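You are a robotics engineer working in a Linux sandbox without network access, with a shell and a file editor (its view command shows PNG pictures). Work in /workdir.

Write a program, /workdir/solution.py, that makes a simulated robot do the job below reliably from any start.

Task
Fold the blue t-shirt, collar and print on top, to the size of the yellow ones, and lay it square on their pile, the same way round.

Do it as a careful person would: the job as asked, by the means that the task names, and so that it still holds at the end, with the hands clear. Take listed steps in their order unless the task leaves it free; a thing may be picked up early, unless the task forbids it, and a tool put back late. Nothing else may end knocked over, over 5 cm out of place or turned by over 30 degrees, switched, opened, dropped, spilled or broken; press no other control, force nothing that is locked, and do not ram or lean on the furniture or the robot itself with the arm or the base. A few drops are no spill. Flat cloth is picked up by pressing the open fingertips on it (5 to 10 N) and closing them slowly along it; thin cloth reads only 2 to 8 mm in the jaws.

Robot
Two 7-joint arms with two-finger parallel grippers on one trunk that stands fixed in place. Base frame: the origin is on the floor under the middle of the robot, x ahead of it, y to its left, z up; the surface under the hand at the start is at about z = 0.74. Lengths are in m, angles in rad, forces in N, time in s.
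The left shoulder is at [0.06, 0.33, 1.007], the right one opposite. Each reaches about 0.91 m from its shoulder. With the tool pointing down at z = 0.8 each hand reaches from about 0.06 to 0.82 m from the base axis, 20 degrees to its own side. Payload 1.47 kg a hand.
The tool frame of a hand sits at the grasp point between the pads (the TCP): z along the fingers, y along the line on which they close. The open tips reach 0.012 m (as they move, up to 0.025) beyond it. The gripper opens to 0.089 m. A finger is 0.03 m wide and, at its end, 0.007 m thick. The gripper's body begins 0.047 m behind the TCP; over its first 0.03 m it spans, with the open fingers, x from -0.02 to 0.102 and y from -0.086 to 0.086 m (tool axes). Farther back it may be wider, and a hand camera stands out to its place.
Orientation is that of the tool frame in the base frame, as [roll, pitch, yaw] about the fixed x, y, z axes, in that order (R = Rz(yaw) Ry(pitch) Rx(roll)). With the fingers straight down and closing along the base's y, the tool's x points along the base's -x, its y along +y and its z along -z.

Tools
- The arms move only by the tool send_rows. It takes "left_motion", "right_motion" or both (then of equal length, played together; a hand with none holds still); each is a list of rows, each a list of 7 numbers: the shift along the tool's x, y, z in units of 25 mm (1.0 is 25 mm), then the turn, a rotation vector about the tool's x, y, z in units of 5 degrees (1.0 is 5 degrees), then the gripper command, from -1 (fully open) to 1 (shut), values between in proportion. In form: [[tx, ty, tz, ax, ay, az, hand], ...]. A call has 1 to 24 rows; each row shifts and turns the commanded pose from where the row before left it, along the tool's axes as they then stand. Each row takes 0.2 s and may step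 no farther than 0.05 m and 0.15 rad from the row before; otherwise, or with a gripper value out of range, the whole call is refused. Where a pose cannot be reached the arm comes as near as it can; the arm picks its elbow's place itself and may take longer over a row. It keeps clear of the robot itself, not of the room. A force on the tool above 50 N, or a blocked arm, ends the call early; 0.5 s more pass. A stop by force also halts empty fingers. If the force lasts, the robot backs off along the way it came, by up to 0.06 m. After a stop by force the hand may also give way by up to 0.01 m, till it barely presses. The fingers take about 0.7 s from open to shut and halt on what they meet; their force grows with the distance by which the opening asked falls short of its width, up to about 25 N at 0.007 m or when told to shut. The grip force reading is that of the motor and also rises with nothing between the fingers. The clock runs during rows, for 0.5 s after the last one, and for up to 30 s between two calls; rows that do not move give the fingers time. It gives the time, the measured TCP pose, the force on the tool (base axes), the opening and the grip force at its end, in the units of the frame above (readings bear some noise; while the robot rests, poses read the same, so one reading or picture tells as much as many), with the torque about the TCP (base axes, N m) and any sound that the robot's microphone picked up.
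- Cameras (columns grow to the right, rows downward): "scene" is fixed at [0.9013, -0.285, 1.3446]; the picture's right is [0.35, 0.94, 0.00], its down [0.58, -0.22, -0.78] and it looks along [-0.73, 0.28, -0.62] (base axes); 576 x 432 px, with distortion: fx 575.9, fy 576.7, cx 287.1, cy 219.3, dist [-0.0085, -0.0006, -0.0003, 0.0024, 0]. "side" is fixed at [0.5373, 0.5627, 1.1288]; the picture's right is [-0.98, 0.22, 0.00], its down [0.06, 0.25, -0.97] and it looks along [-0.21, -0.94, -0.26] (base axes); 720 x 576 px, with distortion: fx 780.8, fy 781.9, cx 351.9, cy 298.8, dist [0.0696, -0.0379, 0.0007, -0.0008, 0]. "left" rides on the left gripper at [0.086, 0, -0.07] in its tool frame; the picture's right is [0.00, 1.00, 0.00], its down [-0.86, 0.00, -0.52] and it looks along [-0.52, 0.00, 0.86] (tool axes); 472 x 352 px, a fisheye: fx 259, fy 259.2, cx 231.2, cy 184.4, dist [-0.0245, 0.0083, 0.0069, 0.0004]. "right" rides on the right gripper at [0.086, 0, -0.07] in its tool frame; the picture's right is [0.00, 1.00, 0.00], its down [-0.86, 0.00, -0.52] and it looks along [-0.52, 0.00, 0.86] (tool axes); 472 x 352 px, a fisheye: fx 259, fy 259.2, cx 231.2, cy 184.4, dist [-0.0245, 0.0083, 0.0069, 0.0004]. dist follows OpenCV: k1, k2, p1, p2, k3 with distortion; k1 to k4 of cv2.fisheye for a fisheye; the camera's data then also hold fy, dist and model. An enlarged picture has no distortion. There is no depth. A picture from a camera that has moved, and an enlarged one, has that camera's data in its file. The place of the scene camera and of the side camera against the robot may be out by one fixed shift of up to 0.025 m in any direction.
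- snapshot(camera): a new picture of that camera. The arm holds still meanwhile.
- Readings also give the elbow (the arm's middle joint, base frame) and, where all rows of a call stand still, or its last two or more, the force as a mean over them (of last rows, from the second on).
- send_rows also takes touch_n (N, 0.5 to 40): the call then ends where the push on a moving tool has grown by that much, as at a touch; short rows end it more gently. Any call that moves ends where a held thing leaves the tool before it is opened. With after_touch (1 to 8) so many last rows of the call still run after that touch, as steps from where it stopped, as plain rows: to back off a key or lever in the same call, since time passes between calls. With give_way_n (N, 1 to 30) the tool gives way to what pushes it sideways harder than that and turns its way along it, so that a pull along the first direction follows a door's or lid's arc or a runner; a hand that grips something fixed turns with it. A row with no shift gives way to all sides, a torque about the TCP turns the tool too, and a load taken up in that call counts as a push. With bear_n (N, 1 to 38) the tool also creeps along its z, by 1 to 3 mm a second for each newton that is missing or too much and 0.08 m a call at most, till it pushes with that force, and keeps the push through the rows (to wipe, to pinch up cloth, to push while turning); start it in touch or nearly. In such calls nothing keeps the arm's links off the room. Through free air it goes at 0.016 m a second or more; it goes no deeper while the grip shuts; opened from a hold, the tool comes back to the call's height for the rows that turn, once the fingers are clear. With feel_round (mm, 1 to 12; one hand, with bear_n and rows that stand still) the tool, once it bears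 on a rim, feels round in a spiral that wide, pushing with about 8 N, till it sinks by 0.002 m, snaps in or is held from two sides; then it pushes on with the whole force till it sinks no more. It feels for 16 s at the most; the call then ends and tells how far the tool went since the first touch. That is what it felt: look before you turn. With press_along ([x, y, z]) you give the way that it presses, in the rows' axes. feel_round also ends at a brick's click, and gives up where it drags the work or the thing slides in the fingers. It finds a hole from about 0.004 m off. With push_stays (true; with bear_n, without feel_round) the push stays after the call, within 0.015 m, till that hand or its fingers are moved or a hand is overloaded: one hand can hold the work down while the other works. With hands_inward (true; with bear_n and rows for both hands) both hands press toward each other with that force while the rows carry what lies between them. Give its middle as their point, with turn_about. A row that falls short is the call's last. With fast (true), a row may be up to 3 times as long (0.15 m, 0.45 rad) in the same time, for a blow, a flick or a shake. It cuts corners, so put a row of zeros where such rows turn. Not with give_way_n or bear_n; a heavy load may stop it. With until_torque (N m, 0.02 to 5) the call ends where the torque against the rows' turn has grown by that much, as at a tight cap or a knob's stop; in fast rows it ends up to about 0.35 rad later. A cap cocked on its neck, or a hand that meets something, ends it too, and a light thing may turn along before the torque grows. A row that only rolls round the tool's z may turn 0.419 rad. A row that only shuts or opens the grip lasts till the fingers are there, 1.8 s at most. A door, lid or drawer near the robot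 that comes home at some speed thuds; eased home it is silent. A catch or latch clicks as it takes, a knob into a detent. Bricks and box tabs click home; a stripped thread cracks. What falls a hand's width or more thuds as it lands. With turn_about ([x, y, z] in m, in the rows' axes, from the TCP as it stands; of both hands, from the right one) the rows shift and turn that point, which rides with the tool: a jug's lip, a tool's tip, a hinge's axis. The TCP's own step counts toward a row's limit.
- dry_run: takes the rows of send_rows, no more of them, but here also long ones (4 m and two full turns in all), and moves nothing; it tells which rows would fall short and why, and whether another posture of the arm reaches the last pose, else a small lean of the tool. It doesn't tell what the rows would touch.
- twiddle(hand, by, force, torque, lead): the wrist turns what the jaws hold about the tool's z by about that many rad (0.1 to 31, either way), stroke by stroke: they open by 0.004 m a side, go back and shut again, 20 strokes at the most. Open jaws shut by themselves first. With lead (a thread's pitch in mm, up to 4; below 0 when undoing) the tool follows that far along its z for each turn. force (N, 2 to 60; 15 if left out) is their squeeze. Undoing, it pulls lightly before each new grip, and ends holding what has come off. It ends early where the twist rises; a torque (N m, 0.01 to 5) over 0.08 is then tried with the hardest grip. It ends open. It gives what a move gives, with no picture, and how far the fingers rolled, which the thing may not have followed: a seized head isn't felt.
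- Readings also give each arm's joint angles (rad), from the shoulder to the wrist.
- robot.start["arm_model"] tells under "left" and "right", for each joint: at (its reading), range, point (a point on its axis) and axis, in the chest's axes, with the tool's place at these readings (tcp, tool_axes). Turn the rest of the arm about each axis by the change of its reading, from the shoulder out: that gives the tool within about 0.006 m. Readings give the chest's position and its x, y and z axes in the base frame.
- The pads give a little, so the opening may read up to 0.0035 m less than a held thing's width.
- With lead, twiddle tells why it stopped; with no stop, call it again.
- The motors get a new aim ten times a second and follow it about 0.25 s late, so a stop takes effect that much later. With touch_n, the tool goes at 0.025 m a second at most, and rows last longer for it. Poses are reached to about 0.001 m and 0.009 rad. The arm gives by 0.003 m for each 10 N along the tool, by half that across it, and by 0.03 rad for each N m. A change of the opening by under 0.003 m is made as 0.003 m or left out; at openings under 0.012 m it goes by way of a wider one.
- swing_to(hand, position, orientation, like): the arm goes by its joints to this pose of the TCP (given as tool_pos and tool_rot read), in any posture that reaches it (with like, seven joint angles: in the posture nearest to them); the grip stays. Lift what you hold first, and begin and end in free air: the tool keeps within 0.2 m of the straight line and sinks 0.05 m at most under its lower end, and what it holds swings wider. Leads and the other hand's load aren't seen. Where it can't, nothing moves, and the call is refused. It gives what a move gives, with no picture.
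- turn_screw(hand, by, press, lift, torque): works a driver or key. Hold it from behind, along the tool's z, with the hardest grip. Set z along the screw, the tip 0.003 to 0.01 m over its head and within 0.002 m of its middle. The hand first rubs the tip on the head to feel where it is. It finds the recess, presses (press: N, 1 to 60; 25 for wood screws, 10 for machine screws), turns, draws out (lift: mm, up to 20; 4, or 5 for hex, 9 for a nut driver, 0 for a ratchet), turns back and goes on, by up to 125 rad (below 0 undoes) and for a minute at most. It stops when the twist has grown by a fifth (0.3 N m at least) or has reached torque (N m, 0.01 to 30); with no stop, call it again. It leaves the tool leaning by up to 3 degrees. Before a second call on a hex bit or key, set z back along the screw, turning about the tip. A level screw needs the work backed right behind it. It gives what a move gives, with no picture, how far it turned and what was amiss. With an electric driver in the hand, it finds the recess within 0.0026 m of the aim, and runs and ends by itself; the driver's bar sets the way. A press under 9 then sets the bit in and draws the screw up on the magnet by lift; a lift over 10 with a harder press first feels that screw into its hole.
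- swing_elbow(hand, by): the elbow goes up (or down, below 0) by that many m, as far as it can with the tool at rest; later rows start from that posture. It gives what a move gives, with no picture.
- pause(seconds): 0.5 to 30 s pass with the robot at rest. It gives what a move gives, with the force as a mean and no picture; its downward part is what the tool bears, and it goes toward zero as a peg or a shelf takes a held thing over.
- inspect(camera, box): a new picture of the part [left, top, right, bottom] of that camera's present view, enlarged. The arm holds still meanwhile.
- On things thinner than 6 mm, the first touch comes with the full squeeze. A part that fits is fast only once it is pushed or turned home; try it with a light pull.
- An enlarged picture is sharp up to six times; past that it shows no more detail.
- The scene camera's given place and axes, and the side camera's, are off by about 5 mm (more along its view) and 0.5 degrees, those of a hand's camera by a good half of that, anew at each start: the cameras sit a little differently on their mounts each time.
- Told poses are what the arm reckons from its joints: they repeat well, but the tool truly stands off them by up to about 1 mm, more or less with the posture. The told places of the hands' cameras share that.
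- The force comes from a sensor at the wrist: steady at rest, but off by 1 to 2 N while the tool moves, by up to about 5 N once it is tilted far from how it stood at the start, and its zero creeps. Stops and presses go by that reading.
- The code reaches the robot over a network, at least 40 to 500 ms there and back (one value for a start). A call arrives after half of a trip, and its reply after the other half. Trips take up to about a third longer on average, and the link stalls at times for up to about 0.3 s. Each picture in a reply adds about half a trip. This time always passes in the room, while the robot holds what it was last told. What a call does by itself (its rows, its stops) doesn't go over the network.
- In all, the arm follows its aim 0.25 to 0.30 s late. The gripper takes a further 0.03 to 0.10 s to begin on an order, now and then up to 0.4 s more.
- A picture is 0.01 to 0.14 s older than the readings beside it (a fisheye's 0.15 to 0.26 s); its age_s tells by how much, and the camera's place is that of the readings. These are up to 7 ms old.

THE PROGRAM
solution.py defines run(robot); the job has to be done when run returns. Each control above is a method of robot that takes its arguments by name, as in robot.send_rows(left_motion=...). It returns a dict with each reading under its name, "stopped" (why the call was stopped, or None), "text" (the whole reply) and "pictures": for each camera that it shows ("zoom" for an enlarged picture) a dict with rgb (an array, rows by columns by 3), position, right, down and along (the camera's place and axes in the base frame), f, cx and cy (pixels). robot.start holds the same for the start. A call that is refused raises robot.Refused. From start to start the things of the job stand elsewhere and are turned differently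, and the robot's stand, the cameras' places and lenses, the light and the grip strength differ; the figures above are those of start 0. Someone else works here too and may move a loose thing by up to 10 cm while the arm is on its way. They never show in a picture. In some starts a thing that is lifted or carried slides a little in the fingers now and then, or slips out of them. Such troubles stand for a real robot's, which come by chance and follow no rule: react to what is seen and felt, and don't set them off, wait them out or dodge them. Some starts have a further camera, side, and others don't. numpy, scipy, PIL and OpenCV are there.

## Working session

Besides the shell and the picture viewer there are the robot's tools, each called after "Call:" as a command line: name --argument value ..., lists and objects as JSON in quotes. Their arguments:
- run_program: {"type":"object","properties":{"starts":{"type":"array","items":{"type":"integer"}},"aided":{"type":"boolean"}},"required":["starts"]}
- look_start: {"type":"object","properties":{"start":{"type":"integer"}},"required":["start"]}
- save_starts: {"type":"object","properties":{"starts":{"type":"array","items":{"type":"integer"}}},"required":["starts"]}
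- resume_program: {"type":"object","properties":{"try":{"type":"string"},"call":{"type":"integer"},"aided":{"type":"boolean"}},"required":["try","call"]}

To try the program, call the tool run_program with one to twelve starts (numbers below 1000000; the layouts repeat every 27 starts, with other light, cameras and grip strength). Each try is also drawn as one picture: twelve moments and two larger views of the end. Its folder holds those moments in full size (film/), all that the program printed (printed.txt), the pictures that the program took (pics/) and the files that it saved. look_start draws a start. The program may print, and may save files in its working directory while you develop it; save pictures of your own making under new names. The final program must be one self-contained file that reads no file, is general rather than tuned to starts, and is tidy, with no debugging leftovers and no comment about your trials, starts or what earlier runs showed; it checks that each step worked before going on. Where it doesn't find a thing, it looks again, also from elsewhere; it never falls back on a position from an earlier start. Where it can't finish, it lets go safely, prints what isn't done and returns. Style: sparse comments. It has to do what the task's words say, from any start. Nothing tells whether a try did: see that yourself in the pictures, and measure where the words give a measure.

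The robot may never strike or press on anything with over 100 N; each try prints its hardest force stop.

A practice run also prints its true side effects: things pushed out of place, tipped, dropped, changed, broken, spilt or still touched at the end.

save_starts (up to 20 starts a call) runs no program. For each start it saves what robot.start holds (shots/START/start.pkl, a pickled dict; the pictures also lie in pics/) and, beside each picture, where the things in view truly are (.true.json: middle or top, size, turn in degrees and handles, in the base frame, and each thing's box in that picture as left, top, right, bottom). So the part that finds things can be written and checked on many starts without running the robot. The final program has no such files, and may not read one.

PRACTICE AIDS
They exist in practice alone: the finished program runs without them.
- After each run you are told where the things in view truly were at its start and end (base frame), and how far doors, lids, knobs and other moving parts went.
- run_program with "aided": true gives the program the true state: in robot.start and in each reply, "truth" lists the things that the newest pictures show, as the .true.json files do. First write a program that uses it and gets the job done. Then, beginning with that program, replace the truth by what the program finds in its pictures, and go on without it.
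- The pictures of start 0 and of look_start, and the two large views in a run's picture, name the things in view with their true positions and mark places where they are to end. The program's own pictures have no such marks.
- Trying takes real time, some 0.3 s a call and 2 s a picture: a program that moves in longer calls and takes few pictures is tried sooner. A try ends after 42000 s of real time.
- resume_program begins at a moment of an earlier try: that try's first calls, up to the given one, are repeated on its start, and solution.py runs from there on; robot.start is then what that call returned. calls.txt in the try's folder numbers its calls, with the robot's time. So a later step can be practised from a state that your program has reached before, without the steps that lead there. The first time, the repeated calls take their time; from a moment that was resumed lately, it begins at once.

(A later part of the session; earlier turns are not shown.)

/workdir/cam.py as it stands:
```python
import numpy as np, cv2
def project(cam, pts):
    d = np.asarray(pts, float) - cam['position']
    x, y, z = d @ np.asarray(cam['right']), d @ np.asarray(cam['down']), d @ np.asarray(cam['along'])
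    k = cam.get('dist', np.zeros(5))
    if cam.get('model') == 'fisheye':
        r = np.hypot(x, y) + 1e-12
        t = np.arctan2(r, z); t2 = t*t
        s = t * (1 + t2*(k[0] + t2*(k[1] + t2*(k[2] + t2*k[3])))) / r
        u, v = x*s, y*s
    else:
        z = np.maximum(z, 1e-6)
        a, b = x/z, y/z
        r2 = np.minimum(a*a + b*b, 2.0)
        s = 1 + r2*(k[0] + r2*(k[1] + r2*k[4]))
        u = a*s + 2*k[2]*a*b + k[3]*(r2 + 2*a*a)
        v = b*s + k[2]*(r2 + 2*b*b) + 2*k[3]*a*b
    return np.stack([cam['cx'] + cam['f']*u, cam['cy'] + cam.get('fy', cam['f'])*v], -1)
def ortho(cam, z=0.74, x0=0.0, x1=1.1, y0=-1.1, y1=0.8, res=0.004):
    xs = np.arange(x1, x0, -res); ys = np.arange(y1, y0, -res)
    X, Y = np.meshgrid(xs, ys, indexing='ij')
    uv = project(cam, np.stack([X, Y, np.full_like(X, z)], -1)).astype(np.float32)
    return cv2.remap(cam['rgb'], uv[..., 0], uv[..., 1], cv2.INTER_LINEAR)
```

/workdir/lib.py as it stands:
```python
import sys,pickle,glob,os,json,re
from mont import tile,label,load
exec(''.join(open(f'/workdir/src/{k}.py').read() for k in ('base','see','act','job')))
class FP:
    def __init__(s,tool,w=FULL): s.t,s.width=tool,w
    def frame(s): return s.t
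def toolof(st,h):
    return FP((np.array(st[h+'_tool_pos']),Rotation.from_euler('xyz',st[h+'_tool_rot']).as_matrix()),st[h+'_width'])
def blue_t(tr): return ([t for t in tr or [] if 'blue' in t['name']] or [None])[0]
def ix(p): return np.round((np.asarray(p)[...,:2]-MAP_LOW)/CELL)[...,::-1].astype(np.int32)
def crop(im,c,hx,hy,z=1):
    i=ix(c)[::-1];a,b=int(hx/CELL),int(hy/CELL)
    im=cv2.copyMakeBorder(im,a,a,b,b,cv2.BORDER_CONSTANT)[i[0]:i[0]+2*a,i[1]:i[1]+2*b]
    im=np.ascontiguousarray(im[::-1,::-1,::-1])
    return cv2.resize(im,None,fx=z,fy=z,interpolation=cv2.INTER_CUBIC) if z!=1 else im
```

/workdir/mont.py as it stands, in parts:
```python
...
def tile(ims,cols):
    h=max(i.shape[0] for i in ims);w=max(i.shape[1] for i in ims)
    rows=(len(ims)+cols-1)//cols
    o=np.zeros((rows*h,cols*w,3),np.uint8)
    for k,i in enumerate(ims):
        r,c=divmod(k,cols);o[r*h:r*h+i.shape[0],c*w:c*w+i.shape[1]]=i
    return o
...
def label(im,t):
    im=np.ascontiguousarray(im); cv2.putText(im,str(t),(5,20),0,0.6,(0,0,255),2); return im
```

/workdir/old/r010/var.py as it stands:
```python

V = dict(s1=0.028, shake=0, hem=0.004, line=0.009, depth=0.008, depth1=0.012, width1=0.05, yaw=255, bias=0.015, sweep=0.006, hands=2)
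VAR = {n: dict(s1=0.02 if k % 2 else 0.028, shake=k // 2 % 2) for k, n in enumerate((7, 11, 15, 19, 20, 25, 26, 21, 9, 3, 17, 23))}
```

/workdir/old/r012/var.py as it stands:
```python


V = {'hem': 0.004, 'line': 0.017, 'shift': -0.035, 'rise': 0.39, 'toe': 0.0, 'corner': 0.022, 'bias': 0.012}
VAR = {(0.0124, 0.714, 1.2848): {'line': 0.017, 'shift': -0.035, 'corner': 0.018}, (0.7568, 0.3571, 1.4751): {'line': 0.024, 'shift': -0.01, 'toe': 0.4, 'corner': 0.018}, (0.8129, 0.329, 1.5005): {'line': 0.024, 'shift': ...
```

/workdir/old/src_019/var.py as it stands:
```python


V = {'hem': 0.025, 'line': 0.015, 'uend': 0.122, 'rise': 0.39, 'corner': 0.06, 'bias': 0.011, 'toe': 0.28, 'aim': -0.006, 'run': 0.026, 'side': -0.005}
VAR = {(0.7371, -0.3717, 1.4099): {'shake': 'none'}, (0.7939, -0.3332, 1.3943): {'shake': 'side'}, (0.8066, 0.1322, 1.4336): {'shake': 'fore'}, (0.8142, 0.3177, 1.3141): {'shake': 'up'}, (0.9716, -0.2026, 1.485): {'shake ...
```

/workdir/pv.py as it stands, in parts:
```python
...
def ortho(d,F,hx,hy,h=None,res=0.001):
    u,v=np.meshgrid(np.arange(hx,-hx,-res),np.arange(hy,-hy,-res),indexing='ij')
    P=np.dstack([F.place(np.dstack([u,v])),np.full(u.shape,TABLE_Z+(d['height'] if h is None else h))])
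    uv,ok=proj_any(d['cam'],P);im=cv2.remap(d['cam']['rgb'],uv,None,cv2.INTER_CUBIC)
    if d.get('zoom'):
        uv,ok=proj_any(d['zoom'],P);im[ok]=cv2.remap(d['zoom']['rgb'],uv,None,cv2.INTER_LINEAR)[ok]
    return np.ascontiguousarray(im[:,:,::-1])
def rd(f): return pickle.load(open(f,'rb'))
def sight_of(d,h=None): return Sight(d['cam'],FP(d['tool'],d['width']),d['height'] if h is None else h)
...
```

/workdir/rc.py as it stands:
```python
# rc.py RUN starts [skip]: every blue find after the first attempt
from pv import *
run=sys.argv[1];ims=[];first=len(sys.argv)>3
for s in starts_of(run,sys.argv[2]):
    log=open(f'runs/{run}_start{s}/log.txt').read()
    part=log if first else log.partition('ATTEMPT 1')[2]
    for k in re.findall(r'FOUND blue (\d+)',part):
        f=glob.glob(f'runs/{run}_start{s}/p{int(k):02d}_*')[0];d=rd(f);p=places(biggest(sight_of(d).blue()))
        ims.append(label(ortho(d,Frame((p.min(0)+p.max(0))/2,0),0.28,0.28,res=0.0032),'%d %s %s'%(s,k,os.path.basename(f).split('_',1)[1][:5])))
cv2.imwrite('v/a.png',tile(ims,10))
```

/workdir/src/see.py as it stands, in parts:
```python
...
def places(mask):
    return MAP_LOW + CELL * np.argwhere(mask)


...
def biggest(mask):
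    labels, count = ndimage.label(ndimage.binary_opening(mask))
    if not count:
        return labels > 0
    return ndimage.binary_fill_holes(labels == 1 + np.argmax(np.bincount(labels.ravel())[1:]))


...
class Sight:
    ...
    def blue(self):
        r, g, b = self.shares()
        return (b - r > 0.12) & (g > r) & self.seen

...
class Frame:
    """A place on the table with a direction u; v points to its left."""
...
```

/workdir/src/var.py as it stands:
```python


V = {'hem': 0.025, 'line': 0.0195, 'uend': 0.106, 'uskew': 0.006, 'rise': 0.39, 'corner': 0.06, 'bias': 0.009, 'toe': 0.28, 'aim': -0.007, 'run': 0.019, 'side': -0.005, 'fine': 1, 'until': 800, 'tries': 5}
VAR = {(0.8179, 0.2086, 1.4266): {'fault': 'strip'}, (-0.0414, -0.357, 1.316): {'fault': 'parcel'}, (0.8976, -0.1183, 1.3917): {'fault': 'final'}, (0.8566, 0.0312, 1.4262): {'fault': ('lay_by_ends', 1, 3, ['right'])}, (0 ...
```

```bash
cd /workdir && cat src/see.py; cat src/dev.py; cat build.sh
```

```text
# ---------------------------------------------------------------- pictures

def project(cam, points):
    """Pixels of a hand camera's fisheye picture, and which of the points it can show."""
    d = np.asarray(points, float) - cam['position']
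    x, y, z = (d @ np.asarray(cam[k]) for k in ('right', 'down', 'along'))
    r = np.hypot(x, y) + 1e-12
    t = np.minimum(np.arctan2(r, z), 1.3)
    scale = t * np.polyval([*cam['dist'][3::-1], 1.0], t * t) / r
    uv = np.stack([cam['cx'] + cam['f'] * x * scale, cam['cy'] + cam['fy'] * y * scale], -1)
    return uv.astype(np.float32), ((uv >= 1) & (uv < np.array(cam['rgb'].shape[1::-1]) - 2)).all(-1)


def hand_cover(cam, pose):
    """Pixels of a hand camera's picture that its own fingers and palm may hide."""
    position, axes = pose.frame()
    y = pose.width / 2
    cover = np.zeros(cam['rgb'].shape[:2], np.uint8)
    boxes = [((-0.03, 0.03), (-0.09, 0.09), (-0.069, -0.055))]
    for s in (-1, 1):
        boxes.append(((-0.02, 0.02), (s * (y - 0.004), s * (y + 0.018)), (-0.04, 0.030 - 0.15 * pose.width)))
        boxes.append(((-0.02, 0.02), (s * (y - 0.004), s * (y + 0.045)), (-0.06, -0.012)))
    for box in boxes:
        corners = np.stack(np.meshgrid(*box), -1).reshape(-1, 3) @ axes.T + position
        cv2.fillConvexPoly(cover, cv2.convexHull(project(cam, corners)[0].astype(np.int32)), 255)
    return cover


def places(mask):
    return MAP_LOW + CELL * np.argwhere(mask)


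def sample(image, xy, order=1):
    index = np.moveaxis((np.asarray(xy) - MAP_LOW) / CELL, -1, 0)
    return ndimage.map_coordinates(np.asarray(image, np.float32), index, order=order, mode='nearest')


def depth_in(mask):
    """How far each cell lies inside the mask's outline; below zero outside."""
    inner, outer = (cv2.distanceTransform(m.astype(np.uint8), cv2.DIST_L2, 5) for m in (mask, ~mask))
    return CELL * np.where(mask, inner - 0.5, 0.5 - outer).clip(-500, 500)


def biggest(mask):
    labels, count = ndimage.label(ndimage.binary_opening(mask))
    if not count:
        return labels > 0
    return ndimage.binary_fill_holes(labels == 1 + np.argmax(np.bincount(labels.ravel())[1:]))


def area(mask):
    return mask.sum() * CELL ** 2


def polygon(corners):
    index = np.round((corners - MAP_LOW)[:, ::-1] / CELL).astype(np.int32)
    return cv2.fillPoly(np.zeros(MAP_SHAPE, np.uint8), [index], 1) > 0


def hull_of(mask):
    hull = np.zeros(mask.shape, np.uint8)
    if mask.any():
        cv2.fillConvexPoly(hull, cv2.convexHull(cv2.findNonZero(mask.astype(np.uint8))), 1)
    return hull > 0


class Sight:
    """A hand camera's picture, laid out as a map of the level plane at some height over the table."""

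    def __init__(self, cam, pose, height):
        self.cam, self.pose, self.height = cam, pose, height
        cells = MAP_LOW + CELL * np.moveaxis(np.indices(MAP_SHAPE), 0, -1)
        uv, inside = project(cam, np.dstack([cells, np.full(MAP_SHAPE, TABLE_Z + height)]))
        self.seen = inside & (cv2.remap(hand_cover(cam, pose), uv, None, cv2.INTER_NEAREST) == 0)
        self.rgb = cv2.remap(cam['rgb'], uv, None, cv2.INTER_LINEAR).astype(np.float32)

    def on_level(self, height):
        return Sight(self.cam, self.pose, height)

    def shares(self, blur=1):
        rgb = cv2.blur(self.rgb, (blur, blur))
        return np.moveaxis(rgb / (rgb.sum(-1, keepdims=True) + 12), -1, 0)

    def blue(self):
        r, g, b = self.shares()
        return (b - r > 0.12) & (g > r) & self.seen

    def yellow(self):
        r, g, b = self.shares(2)
        warm = (r - b > 0.075) & (g > b) & self.seen
        strength = (g - b) / (g + 1e-3)
        return warm & (strength > np.percentile(strength[warm], 35) + 0.17) if warm.any() else warm

    def table(self):
        r, g, b = self.shares(5)
        warm = (r - b > 0.075) & (g > b) & self.seen
        if warm.any():
            warm &= r - b > 0.6 * np.median((r - b)[warm])
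        return biggest(ndimage.binary_opening(warm | self.blue(), iterations=4))

    def print_on(self, mask):
        """The white print on that piece of cloth."""
        inner = ndimage.binary_erosion(mask, iterations=3)
        if not inner.any():
            return inner
        colour = 1 - self.rgb.min(-1) / (self.rgb.max(-1) + 1)
        bright = self.rgb.sum(-1) > np.median(self.rgb[inner].sum(-1))
        return inner & bright & (colour < 0.6 * np.median(colour[inner]))

    def shows_whole(self, mask):
        return mask.any() and not (ndimage.binary_dilation(mask, iterations=3) & ~self.seen).any()


# ---------------------------------------------------------------- shapes

class Frame:
    """A place on the table with a direction u; v points to its left."""

    def __init__(self, origin, angle):
        self.origin, self.angle = np.asarray(origin, float), float(angle)
        self.u = heading(angle)
        self.v = perp(self.u)

    def place(self, points):
        return self.origin + np.asarray(points) @ [self.u, self.v]

    def local(self, points):
        return (np.asarray(points) - self.origin) @ np.transpose([self.u, self.v])


def line_through(corners, step=0.004):
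    return np.vstack([np.linspace(p, q, max(2, int(dist(p, q) / step))) for p, q in zip(corners, corners[1:])])


def both_sides(half):
    return [(u, -v) for u, v in half[::-1]] + list(half)


def extreme(points, way, band=0.005):
    reach = points @ way
    middle = points[reach > reach.max() - band].mean(0)
    return middle + (reach.max() - middle @ way) * way


def fit_outline(depth, outline, guess, shift, turn, weight=None):
    """The frame near guess that lays the outline best on the edge of a mask, and the mean miss."""
    best = np.array([*guess.origin, guess.angle])
    for scale in (1, 0.3, 0.1, 0.03):
        steps = np.linspace(-scale, scale, 11)
        tried = best + np.stack(np.meshgrid(steps * shift, steps * shift, steps[::2] * turn), -1).reshape(-1, 3)
        c, s = np.cos(tried[:, 2:]), np.sin(tried[:, 2:])
        points = tried[:, None, :2] + np.dstack([c * outline[:, 0] - s * outline[:, 1], s * outline[:, 0] + c * outline[:, 1]])
        miss = np.minimum(np.abs(sample(depth, points)), 0.006 + 0.3 * scale * shift)
        counts = np.ones(miss.shape) if weight is None else sample(weight, points, 0)
        cost = ((miss * counts).sum(1) + 0.05) / (counts.sum(1) + 5)
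        best = tried[np.argmin(cost)]
    return Frame(best[:2], best[2]), float(cost.min())


class Parcel(Frame):
    """A folded shirt: its middle, with u toward the collar, its size, and how well it fills that rectangle."""

    def __init__(self, sight, mask):
        white = sight.print_on(mask)
        points, self.print, self.motif = places(mask), places(white), places(biggest(white))
        middle, _, angle = cv2.minAreaRect(points.astype(np.float32))
        upward = np.array(middle) - self.print.mean(0) if len(self.print) else heading(0.0)
        angle = angle_of(upward) + wrap(np.radians(angle) - angle_of(upward), np.pi / 2)
        super().__init__(middle, angle)
        self.points = points
        self.size = np.ptp(self.local(points), axis=0) + CELL
        self.fill = len(points) * CELL ** 2 / self.size.prod()
        self.face_up = len(self.print) * CELL ** 2 > 0.001

    def corners(self):
        return self.place(self.size / 2 * [[1, 1], [1, -1], [-1, -1], [-1, 1]])

    def collar_end(self):
        """How far the collar reaches from the middle once it lies uncurled."""
        uncurled = self.local(self.motif.mean(0))[0] + MOTIF if len(self.motif) else 0.0
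        return np.clip(uncurled, self.size[0] / 2, self.size[0] / 2 + 0.015)

    def is_like(self, size, slack, fill):
        if not self.face_up or self.fill < fill:
            return False
        return np.abs(self.size - size).max() < slack and abs(self.local(self.print.mean(0))[1]) < slack

    def lies_on(self, other, slack):
        local = other.local(self.points)
        edges = np.array([local.max(0), -local.min(0)]) + CELL / 2 - other.size / 2
        return np.abs(edges).max() < slack and abs(wrap(self.angle - other.angle)) < 0.13

    def follow(self, sight, mask):
        """Moves this parcel to where a partly hidden view shows it; tells whether it lay elsewhere."""
        known = ndimage.binary_erosion(sight.seen & ~sight.blue(), iterations=7)
        outline = line_through([*self.local(self.corners()), self.size / 2], 0.008) * 0.98
        depth = depth_in(hull_of(mask))
        near, wide = (fit_outline(depth, outline, self, *search, known) for search in ((0.01, 0.05), (0.11, 0.3)))
        if wide[1] > min(0.7 * near[1], 0.0045) or dist(wide[0].origin, self.origin) < 0.015:
            return False
        Frame.__init__(self, wide[0].origin, self.angle + wrap(wide[0].angle - self.angle))
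        return True


def corners_of(mask, rounding):
    return cv2.approxPolyDP(cv2.convexHull(places(mask).astype(np.float32)), rounding, True)[:, 0].astype(float)


def farthest_apart(points):
    gaps = np.linalg.norm(points[:, None] - points, axis=-1)
    return points[list(np.unravel_index(gaps.argmax(), gaps.shape))]


def pairs_of_ends(mask, room, lays):
    """Pairs to lay the shirt out by, best first. If it hung by its farthest ends, one gives way to the lowest corner."""
    corners = corners_of(mask, 0.0005)
    ends = farthest_apart(corners)
    sides = corners[[corners[:, 1].argmin(), corners[:, 1].argmax()]]
    pairs = [sides, ends] if area(mask) > 0.09 else [ends, sides]
    if lays and np.abs(room.local(ends)[:, 0]).max() < 0.06:
        lowest_corner = extreme(corners, -room.u, 0.001)
        ends = sorted(ends, key=lambda p: dist(p, lowest_corner), reverse=lays % 4 != 3)
        pairs = [(lowest_corner, end) for end in ends]
    return [sorted(pair, key=lambda p: -p[1]) for pair in pairs]


def inward(mask, point):
    points = places(mask)
    return unit(points[np.linalg.norm(points - point, axis=1) < 0.04].mean(0) - point)


def lies_backward(sight, mask):
    """Whether the shirt lies open, face up, with its collar toward the robot."""
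    white = sight.print_on(mask)
    return area(mask) > 0.09 and area(white) > 0.001 and places(white)[:, 0].mean() < places(mask)[:, 0].mean() - 0.02


def find_collar(mask, axis):
    """The frame of a spread or side-folded shirt: the middle of its collar end, with u toward the hem."""
    points = places(mask)
    top = Frame(extreme(points, -heading(axis), 0.02), axis)
    top, miss = fit_outline(depth_in(mask), line_through(both_sides(COLLAR), 0.002), top, 0.03, 0.25)
    for _ in range(2):
        shirt = Frame(top.origin, axis)
        u, v = shirt.local(points).T
        low, high = np.percentile(v[u > u.max() - 0.05], [0.5, 99.5])
        middle = (low + high) / 2
        if 0.66 * HEM < high - low < 0.88 * HEM:  # just one corner is turned in
            middle = high - HEM / 2 if middle > 0 else low + HEM / 2
        axis += np.arctan2(middle, u.max() - 0.025)
    return Frame(top.origin, axis), miss


def find_hem(mask):
    """The frame in the middle of a hem that faces the robot, with u toward the collar; or None."""
    depth, corners, found = depth_in(mask), corners_of(mask, 0.008), []
    for p, q in permutations(corners, 2):
        hem, excess = Frame((p + q) / 2, angle_of(p - q) - np.pi / 2), dist(p, q) - HEM
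        edge = sample(depth, line_through([p, q]))
        flanks = sample(depth, hem.place(both_sides([(0.06, HEM / 2), (0.12, HEM / 2)])))
        if -0.05 < excess < 0.025 and hem.u[0] > 0.55 and edge.min() > -0.012 and edge.max() < 0.022:
            if np.abs(flanks).max() < 0.035 or hem.u[0] < 0.82:  # it slants where the shirt hung by one of its corners
                found.append((abs(excess), hem))
    return min(found, key=lambda f: f[0])[1] if found and area(mask) > 0.07 else None


def near_edge(local, v):
    """Where the cloth begins on the line at v."""
    return local[np.argsort(np.abs(local[:, 1] - v))[:400], 0].min()


def next_flap(local, line):
    """Where to take hold of the next part of a shirt that lies beyond a fold line; hem corners come first."""
    hem = local[:, 0].max()
    for low, high in ((hem - 0.045, hem - 0.015), (0.0, 0.25)):
        for side in (-1, 1):
            point = extreme(local[(local[:, 0] > low) & (local[:, 0] < high)], np.array([0.0, side]))
            if side * point[1] > line + 0.05:
                return point
    return None


def height_of_print(views):
    """How high the print on a pile lies, from two sights of it with their masks."""
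    spots, drifts = [], []
    for sight, mask in views:
        blot, eye = biggest(sight.print_on(mask)), np.asarray(sight.cam['position'])
        if not blot.any():
            raise Trouble('the print on the pile was not found')
        spots.append(places(blot).mean(0))
        drifts.append((eye[:2] - spots[-1]) / (eye[2] - TABLE_Z - sight.height))
    closing = drifts[1] - drifts[0]
    return views[0][0].height + float((spots[0] - spots[1]) @ closing / (closing @ closing))


def has_moved(mask, sight, xy):
    """Whether the cloth round xy no longer lies as in the mask."""
    spots = xy + np.stack(np.meshgrid(*[np.arange(-0.03, 0.031, 0.003)] * 2), -1).reshape(-1, 2)
    spots = spots[sample(sight.seen, spots, 0) > 0]
    was, now = sample(mask, spots, 0) > 0, sample(sight.blue(), spots, 0) > 0
    return (was & ~now).sum() > 0.7 * was.sum() + 5 or (now & ~was).sum() > 0.8 * (~was).sum() + 5


import time, pickle, traceback, sys
_T = [time.time()]
_LOG = open('log.txt', 'w')
def say(*a):
    print(*a, file=_LOG, flush=True)
def shirt_of(r):
    t = [t for t in r.get('truth') or [] if 'blue' in t['name']]
    return t[0] if t else None
def step_name():
    f, names = sys._getframe(1), []
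    while f:
        if f.f_code.co_name in STEPS: names.append(f.f_code.co_name)
        f = f.f_back
    return names[0] if names else '-'
STEPS = ('survey', 'measure_pile', 'lay_by_ends', 'lay_by_hem', 'fold_sides', 'fold_in_half', 'carry_over', 'stack', 'do', 'let_go', 'spread', 'lay_by_one_end', 'put_down')
class Logged:
    def __init__(self, robot):
        self.r, self.start, self.n = robot, robot.start, 0
        self.Refused = robot.Refused
        self.reply = None
    def __getattr__(self, name):
        def f(**kw):
            r = self.reply = getattr(self.r, name)(**kw)
            self.n += 1
            _T.append(time.time())
            g = lambda k, p='%.3f': ' '.join(p % v for v in np.atleast_1d(r[k]))
            if 'left_tool_pos' in r:
                extra = [l[:230] for l in r['text'].split('\n') if not l.startswith(('clock', 'left_', 'right_', 'chest', 'left joints', 'right joints'))]
                n = max([len(v) for k, v in kw.items() if k.endswith('_motion')] + [0])
                side = lambda h: '%s w%.4f F%.0f q%s' % (g(h + '_tool_pos'), r[h + '_width'], np.linalg.norm(r[h + '_contact_force']), ','.join('%.1f' % r[h + '_joint angles'][k] for k in (0, 1, 6)))
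                say('%3d %s %s[%d] t=%.1f real=%.0f L %s | R %s %s' % (self.n, step_name(), name[:5], n, r['clock'], _T[-1] - _T[-2], side('left'), side('right'), extra or ''))
            return r
        return f
PlainJob, PlainArms, plain_run = Job, Arms, run
class DevJob(Job):
    count = 0
    def keep(self, kind, sight, **more):
        self.count += 1
        d = dict(cam=sight.cam, tool=sight.pose.frame(), width=sight.pose.width, height=sight.height, truth=self.arms.robot.reply.get('truth'), call=self.arms.robot.n, **more)
        pickle.dump(d, open('p%02d_%s_%s.pkl' % (self.count, step_name(), kind), 'wb'))
    def picture(self, hand, height):
        s = PlainJob.picture(self, hand, height)
        if sys._getframe(1).f_code.co_name != 'look' or step_name() == 'survey':
            self.keep(hand, s)
        return s
    def find(self, colour, *a, **k):
        sight, mask = PlainJob.find(self, colour, *a, **k)
        if colour == 'yellow':
            self.keep(colour, sight, zoom=None)
        return sight, mask
    def find_shirt(self, *a, **k):
        sight, mask = PlainJob.find_shirt(self, *a, **k)
        hand = min(HANDS, key=lambda h: dist(self.arms.pose(h).tip, sight.pose.tip))
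        uv = project(sight.cam, np.c_[places(mask), np.full(mask.sum(), TABLE_Z + sight.height)])[0]
        box = [*np.maximum(uv.min(0) - 14, 0), *np.minimum(uv.max(0) + 14, [471, 351])]
        self.keep('blue', sight, zoom=self.arms.call('inspect', camera=hand, box=[int(k) for k in box])['pictures']['zoom'])
        say('FOUND blue', self.count, self.where['blue'].round(3), shirt_of(self.arms.robot.reply))
        if step_name() == 'stack':
            parcel = Parcel(sight, mask)
            laid = self.floor_at(parcel.origin, 0.0) > 0
            L = self.pile.local(parcel.points)
            say('CHECK', 'laid' if laid else 'table', (1000 * parcel.size).round(), 'fill %.2f' % parcel.fill, 'up', parcel.face_up, 'pile', (1000 * self.pile.size).round(),
                ('edges', (1000 * (np.array([L.max(0), -L.min(0)]) + CELL / 2 - self.pile.size / 2)).round().tolist(), 'angle %.1f' % np.degrees(wrap(parcel.angle - self.pile.angle))) if laid else '')
            if V.get('fault') == ('final' if laid else 'parcel'):
                V['fault'] = None
                raise Trouble('forced')
        return sight, mask
    def fold_sides(self):
        r = PlainJob.fold_sides(self)
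        if V.get('fault') == 'strip':
            V['fault'] = None
            raise Trouble('forced')
        return r
    def measure_pile(self, *a):
        PlainJob.measure_pile(self, *a)
        say('PILE', self.pile.origin.round(3), '%.1f' % np.degrees(self.pile.angle), self.pile.size.round(3), 'height %.4f' % self.pile_height)
    def room_for(self, *a):
        r = PlainJob.room_for(self, *a)
        say('ROOM', r.origin.round(3), '%.0f' % np.degrees(r.angle))
        return r
    def pinch(self, grips, *a, **k):
        ok = PlainJob.pinch(self, grips, *a, **k)
        say('PINCH', step_name(), ok, {h[0]: (g.tip.round(3).tolist(), round(float(np.degrees(g.yaw))), level_grip(h, g).lean.round(2).tolist(), self.arms.opening(h)) for h, g in grips.items()}, 'gap %.3f' % gap_between(self.arms.poses()))
        return ok
    def pile_moved(self, sight):
        r = PlainJob.pile_moved(self, sight)
        if r: say('PILE MOVED', self.pile.origin.round(3), '%.1f' % np.degrees(self.pile.angle))
        return r
    attempt = -1
    def do(self):
        self.attempt += 1
        say('ATTEMPT', self.attempt)
        if self.attempt >= V.get('tries', 4) or self.arms.clock() > V.get('until', 800): raise RuntimeError('enough')
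        try:
            PlainJob.do(self)
        except Exception:
            say(traceback.format_exc())
            raise
class DevArms(Arms):
    def move(self, ways, *a, **k):
        fault, caller = V.get('fault'), sys._getframe(1).f_code.co_name
        if isinstance(fault, tuple) and caller == fault[0] and any(map(self.holds, ways)):
            V['seen'] = V.get('seen', 0) + 1
            if V['seen'] == fault[1]:
                V['fault'] = None
                part = {h: w[:fault[2]] for h, w in ways.items()}
                PlainArms.move(self, part, *a, **k)
                self.jaws(fault[3], [0.04] * 4)
                self.jaws(fault[3], [0.0] * 2)
                raise Trouble('forced slip')
        return PlainArms.move(self, ways, *a, **k)
PILES = [(.468,.174,-16),(.61,.265,10),(.508,.323,-14),(.552,.112,2),(.558,.152,2),(.476,.31,2),(.428,.229,-24),(.61,.046,-16),(.496,.293,18),(.639,.275,-17),(.558,.194,-19),(.371,.033,1),(.453,.194,-21),(.509,.165,2),(.494,.244,16),(.423,-.033,11),(.568,.178,10),(.518,.192,21),(.527,.181,-14),(.36,.548,9),(.632,.395,-10),(.56,.383,-11),(.548,.327,4),(.496,.275,26),(.467,.254,2),(.625,.233,-23),(.644,.185,-28)]
def run(robot):
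    global Job, Arms
    V.update(VAR.get(tuple(round(float(x), 4) for x in robot.start['pictures']['scene']['position']), {}))
    say('VAR', V)
    Job, Arms = DevJob, DevArms
    try:
        plain_run(Logged(robot))
    except Exception:
        say(traceback.format_exc()); print(traceback.format_exc()[-60:])
    for cam in ('scene', 'side'):
        if cam in robot.start['pictures']:
            robot.snapshot(camera=cam)
cd /workdir; cat src/base.py src/see.py src/act.py src/job.py src/var.py src/dev.py > solution.py
```

```bash
cd /workdir && cat mkvar.py; python3 rc.py 026 199,201,202,203,205,206,209,211,215 2>&1 | tail -12
```

```text
# writes src/var.py from a dict start -> variant; starts are told apart by the scene camera's place
import pickle
def write(default,var):
    key=lambda s: tuple(round(float(x),4) for x in pickle.load(open(f'/workdir/shots/{s}/start.pkl','rb'))['pictures']['scene']['position'])
    open('/workdir/src/var.py','w').write('\n\nV = %r\nVAR = %r\n'%(default,{key(s):v for s,v in var.items()}))
```

View /workdir/v/a.png

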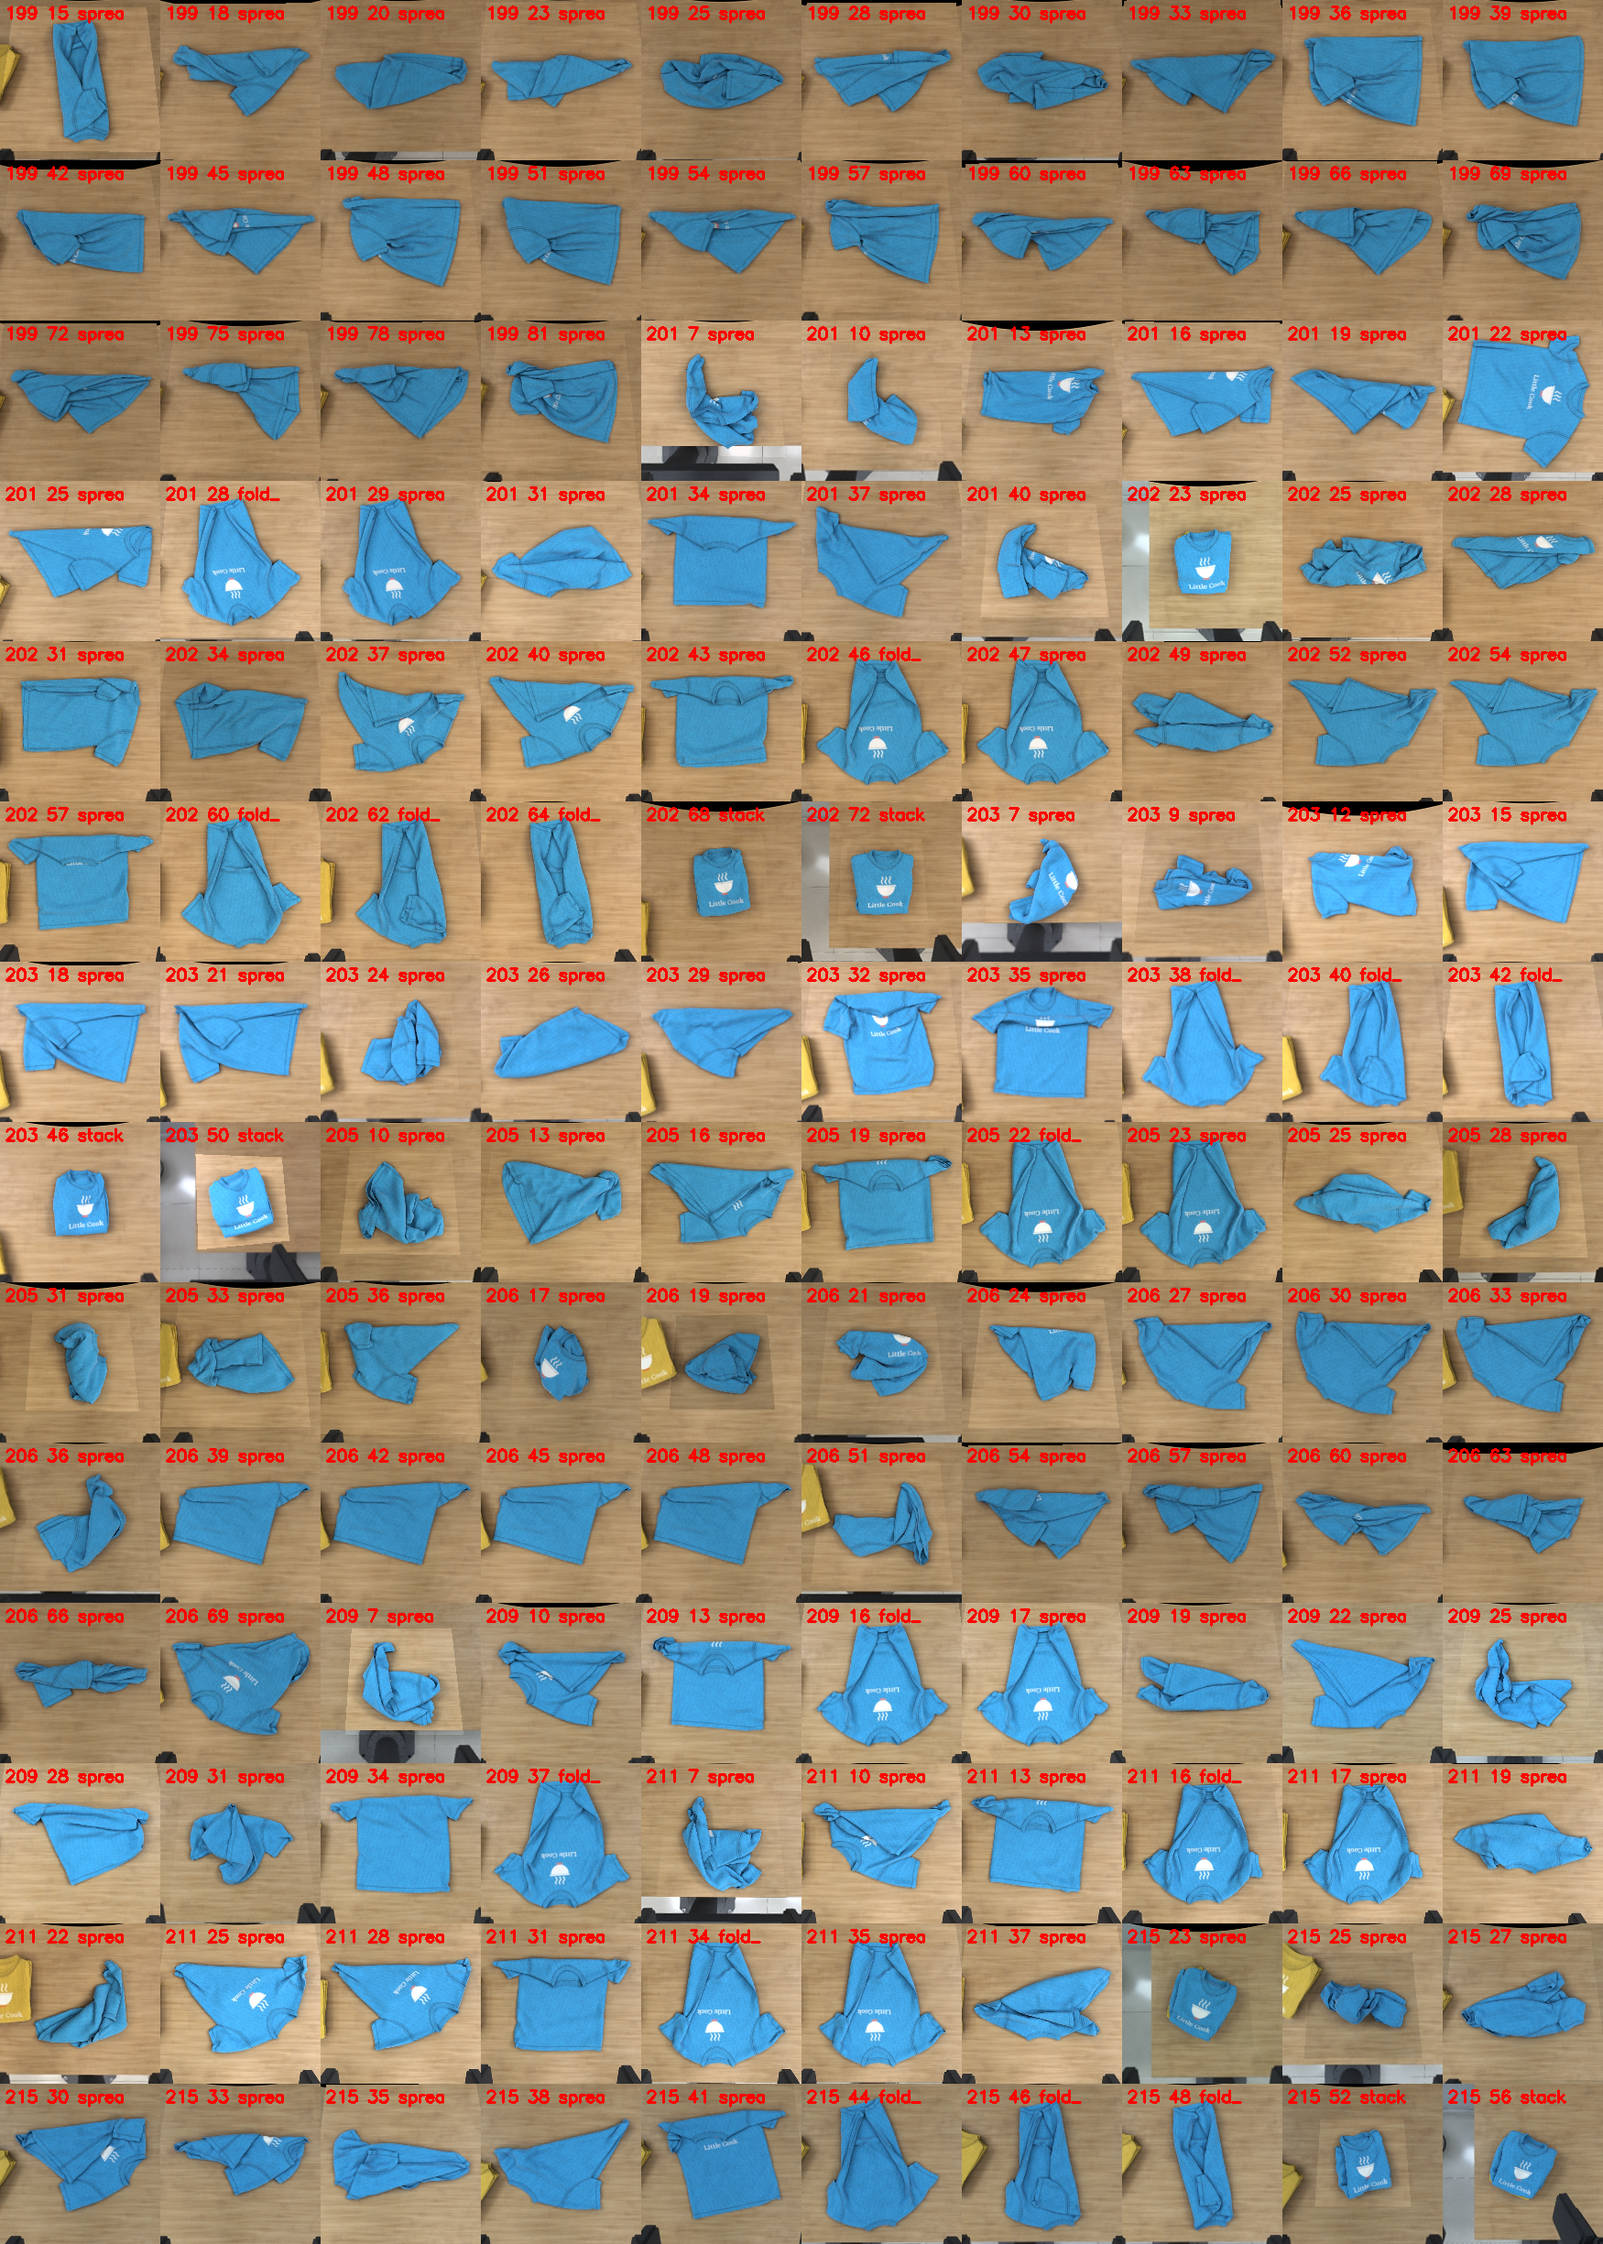

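```bash
cd /workdir && for s in 201 202 211; do echo == $s; grep -E "^(PINCH|FOUND|ATTEMPT|ROOM)|Trouble:" runs/026_start$s/log.txt | cut -c1-200 | sed 's/{.name.*//' | awk '/FOUND blue (29|47|17) /{f=1} f{print; n++} n>13{exit}'; done; cat rc.py; cat mont.py
```

```text
== 201
FOUND blue 29 [ 0.525 -0.199] 
ROOM [ 0.68 -0.18] 0
PINCH lay_by_one_end True {'r': ([0.468, -0.387], -178, [0.0, 0.0], 0.0029)} gap 0.432
FOUND blue 31 [ 0.559 -0.182] 
ROOM [ 0.68 -0.18] 0
PINCH lay_by_ends True {'l': ([0.533, 0.034], 267, [0.0, 0.0], 0.0041), 'r': ([0.518, -0.399], -273, [0.0, 0.0], 0.0052)} gap 0.296
FOUND blue 34 [ 0.554 -0.196] 
ROOM [ 0.68 -0.18] 0
PINCH lay_by_ends True {'l': ([0.69, 0.035], 233, [0.0, 0.0], 0.0067), 'r': ([0.417, -0.325], -307, [0.0, 0.0], 0.0064)} gap 0.309
FOUND blue 37 [ 0.597 -0.238] 
ROOM [ 0.68 -0.18] 0
PINCH lay_by_ends True {'l': ([0.675, -0.034], 271, [0.02, -0.01], 0.0072), 'r': ([0.676, -0.442], -269, [0.0, 0.0], 0.0052)} gap 0.274
<run_path>.Trouble: stopped in row 7 (left hand): the held thing left the tool; the commanded pose is now the measured one
ATTEMPT 4
== 202
FOUND blue 47 [ 0.549 -0.177] 
ROOM [ 0.68 -0.19] 0
PINCH lay_by_one_end True {'r': ([0.468, 0.035], -182, [0.0, 0.0], 0.0024)} gap 0.306
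FOUND blue 49 [ 0.557 -0.226] 
ROOM [ 0.68 -0.19] 0
PINCH lay_by_ends True {'l': ([0.621, -0.008], 260, [0.0, 0.0], 0.0045), 'r': ([0.536, -0.444], -280, [0.0, 0.0], 0.0045)} gap 0.308
FOUND blue 52 [ 0.59  -0.235] 
ROOM [ 0.68 -0.19] 0
PINCH lay_by_ends False {'l': ([0.464, -0.171], 129, [0.0, 0.0], 0.04), 'r': ([0.685, -0.465], -231, [0.0, 0.0], 0.04)} gap 0.099
FOUND blue 54 [ 0.59  -0.233] 
ROOM [ 0.68 -0.19] 0
PINCH lay_by_ends True {'l': ([0.468, -0.169], 128, [0.0, 0.0], 0.0035), 'r': ([0.683, -0.458], -232, [0.0, 0.0], 0.0051)} gap 0.109
FOUND blue 57 [ 0.544 -0.162] 
ROOM [ 0.71 -0.17] 5
== 211
FOUND blue 17 [ 0.536 -0.024] 
ROOM [ 0.68 -0.03] 0
PINCH lay_by_one_end True {'r': ([0.467, 0.167], -189, [0.0, 0.0], 0.0032)} gap 0.300
FOUND blue 19 [ 0.545 -0.088] 
ROOM [ 0.68 -0.03] 0
PINCH lay_by_ends True {'l': ([0.567, 0.126], 265, [0.0, 0.0], 0.0043), 'r': ([0.53, -0.302], -275, [0.0, 0.0], 0.0067)} gap 0.292
<run_path>.Trouble: stopped in row 6 (right hand): the held thing left the tool; the commanded pose is now the measured one
ATTEMPT 3
FOUND blue 22 [0.499 0.074] 
ROOM [ 0.68 -0.03] 0
PINCH lay_by_ends True {'l': ([0.398, 0.203], 130, [0.0, 0.0], 0.0076), 'r': ([0.609, -0.041], -230, [0.0, 0.0], 0.0056)} gap 0.143
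FOUND blue 25 [ 0.56  -0.041] 
ROOM [ 0.68 -0.03] 0
PINCH lay_by_ends True {'l': ([0.677, 0.164], 268, [0.0, 0.0], 0.006), 'r': ([0.678, -0.244], -272, [0.0, 0.0], 0.0079)} gap 0.272
# rc.py RUN starts [skip]: every blue find after the first attempt
from pv import *
run=sys.argv[1];ims=[];first=len(sys.argv)>3
for s in starts_of(run,sys.argv[2]):
    log=open(f'runs/{run}_start{s}/log.txt').read()
    part=log if first else log.partition('ATTEMPT 1')[2]
    for k in re.findall(r'FOUND blue (\d+)',part):
        f=glob.glob(f'runs/{run}_start{s}/p{int(k):02d}_*')[0];d=rd(f);p=places(biggest(sight_of(d).blue()))
        ims.append(label(ortho(d,Frame((p.min(0)+p.max(0))/2,0),0.28,0.28,res=0.0032),'%d %s %s'%(s,k,os.path.basename(f).split('_',1)[1][:5])))
cv2.imwrite('v/a.png',tile(ims,10))
import pickle,sys,json,numpy as np,cv2
def tile(ims,cols):
    h=max(i.shape[0] for i in ims);w=max(i.shape[1] for i in ims)
    rows=(len(ims)+cols-1)//cols
    o=np.zeros((rows*h,cols*w,3),np.uint8)
    for k,i in enumerate(ims):
        r,c=divmod(k,cols);o[r*h:r*h+i.shape[0],c*w:c*w+i.shape[1]]=i
    return o
import glob,os
from cam import *
def load(path):
    c=json.load(open(path[:-4]+'.json'))
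    for k in ('position','right','down','along','dist'):
        if k in c: c[k]=np.array(c[k],float)
    c['rgb']=cv2.imread(path)[:,:,::-1].copy()
    return c
def pics(run,cam='*'):
    return sorted(glob.glob(f'runs/{run}/pics/*_{cam}.png'))
def label(im,t):
    im=np.ascontiguousarray(im); cv2.putText(im,str(t),(5,20),0,0.6,(0,0,255),2); return im
```

```bash
cd /workdir && cat > big.py <<'E'
# big.py RUN start:k start:k ...
from pv import *
run=sys.argv[1];ims=[]
for a in sys.argv[2:]:
    s,k=a.split(':')
    f=glob.glob(f'runs/{run}_start{s}/p{int(k):02d}_*')[0];d=rd(f);p=places(biggest(sight_of(d).blue()))
    ims.append(label(ortho(d,Frame((p.min(0)+p.max(0))/2,0),0.26,0.28,res=0.0014),a))
cv2.imwrite('v/a.png',tile(ims,4))
E
python3 big.py 026 201:29 201:31 201:34 201:37 202:49 202:52 202:57 202:43; sed -n 1,40p pv.py
```

```text
# pv.py RUN starts pattern which hx hy cols [out]: ortho mosaics of saved finds (zoom pictures)
from lib import *
def proj_any(cam,P):
    if cam.get('model')=='fisheye' or (len(cam.get('dist',[]))==4): return project(cam,P)
    d=P-cam['position'];x,y,z=(d@np.asarray(cam[k]) for k in ('right','down','along'))
    uv=np.stack([cam['cx']+cam['f']*x/z,cam['cy']+cam.get('fy',cam['f'])*y/z],-1).astype(np.float32)
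    return uv,((uv>=0)&(uv<np.array(cam['rgb'].shape[1::-1])-1)).all(-1)
def ortho(d,F,hx,hy,h=None,res=0.001):
    u,v=np.meshgrid(np.arange(hx,-hx,-res),np.arange(hy,-hy,-res),indexing='ij')
    P=np.dstack([F.place(np.dstack([u,v])),np.full(u.shape,TABLE_Z+(d['height'] if h is None else h))])
    uv,ok=proj_any(d['cam'],P);im=cv2.remap(d['cam']['rgb'],uv,None,cv2.INTER_CUBIC)
    if d.get('zoom'):
        uv,ok=proj_any(d['zoom'],P);im[ok]=cv2.remap(d['zoom']['rgb'],uv,None,cv2.INTER_LINEAR)[ok]
    return np.ascontiguousarray(im[:,:,::-1])
def rd(f): return pickle.load(open(f,'rb'))
def sight_of(d,h=None): return Sight(d['cam'],FP(d['tool'],d['width']),d['height'] if h is None else h)
def files(run,s,pat): return sorted(glob.glob(f'/workdir/runs/{run}_start{s}/p[0-9]*_{pat}.pkl'))
def starts_of(run,arg): return sorted(int(p.split('start')[1]) for p in glob.glob(f'/workdir/runs/{run}_start*')) if arg=='all' else list(map(int,arg.split(',')))
if __name__=='__main__':
    run,st,pat,which,hx,hy,cols=sys.argv[1:8];res=float(sys.argv[8]) if len(sys.argv)>8 else 0.001;ims=[]
    for s in starts_of(run,st):
        fs=files(run,s,pat)
        if which!='all': fs=[fs[int(k)] for k in which.split(',') if -len(fs)<=int(k)<len(fs)]
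        for f in fs:
            d=rd(f);m=biggest(sight_of(d).blue());p=places(m)
            if not len(p): continue
            ims.append(label(ortho(d,Frame((p.min(0)+p.max(0))/2,0),float(hx),float(hy),res=res),'%d %s'%(s,os.path.basename(f)[:3])))
    cv2.imwrite('v/a.png',tile(ims,int(cols)))
```

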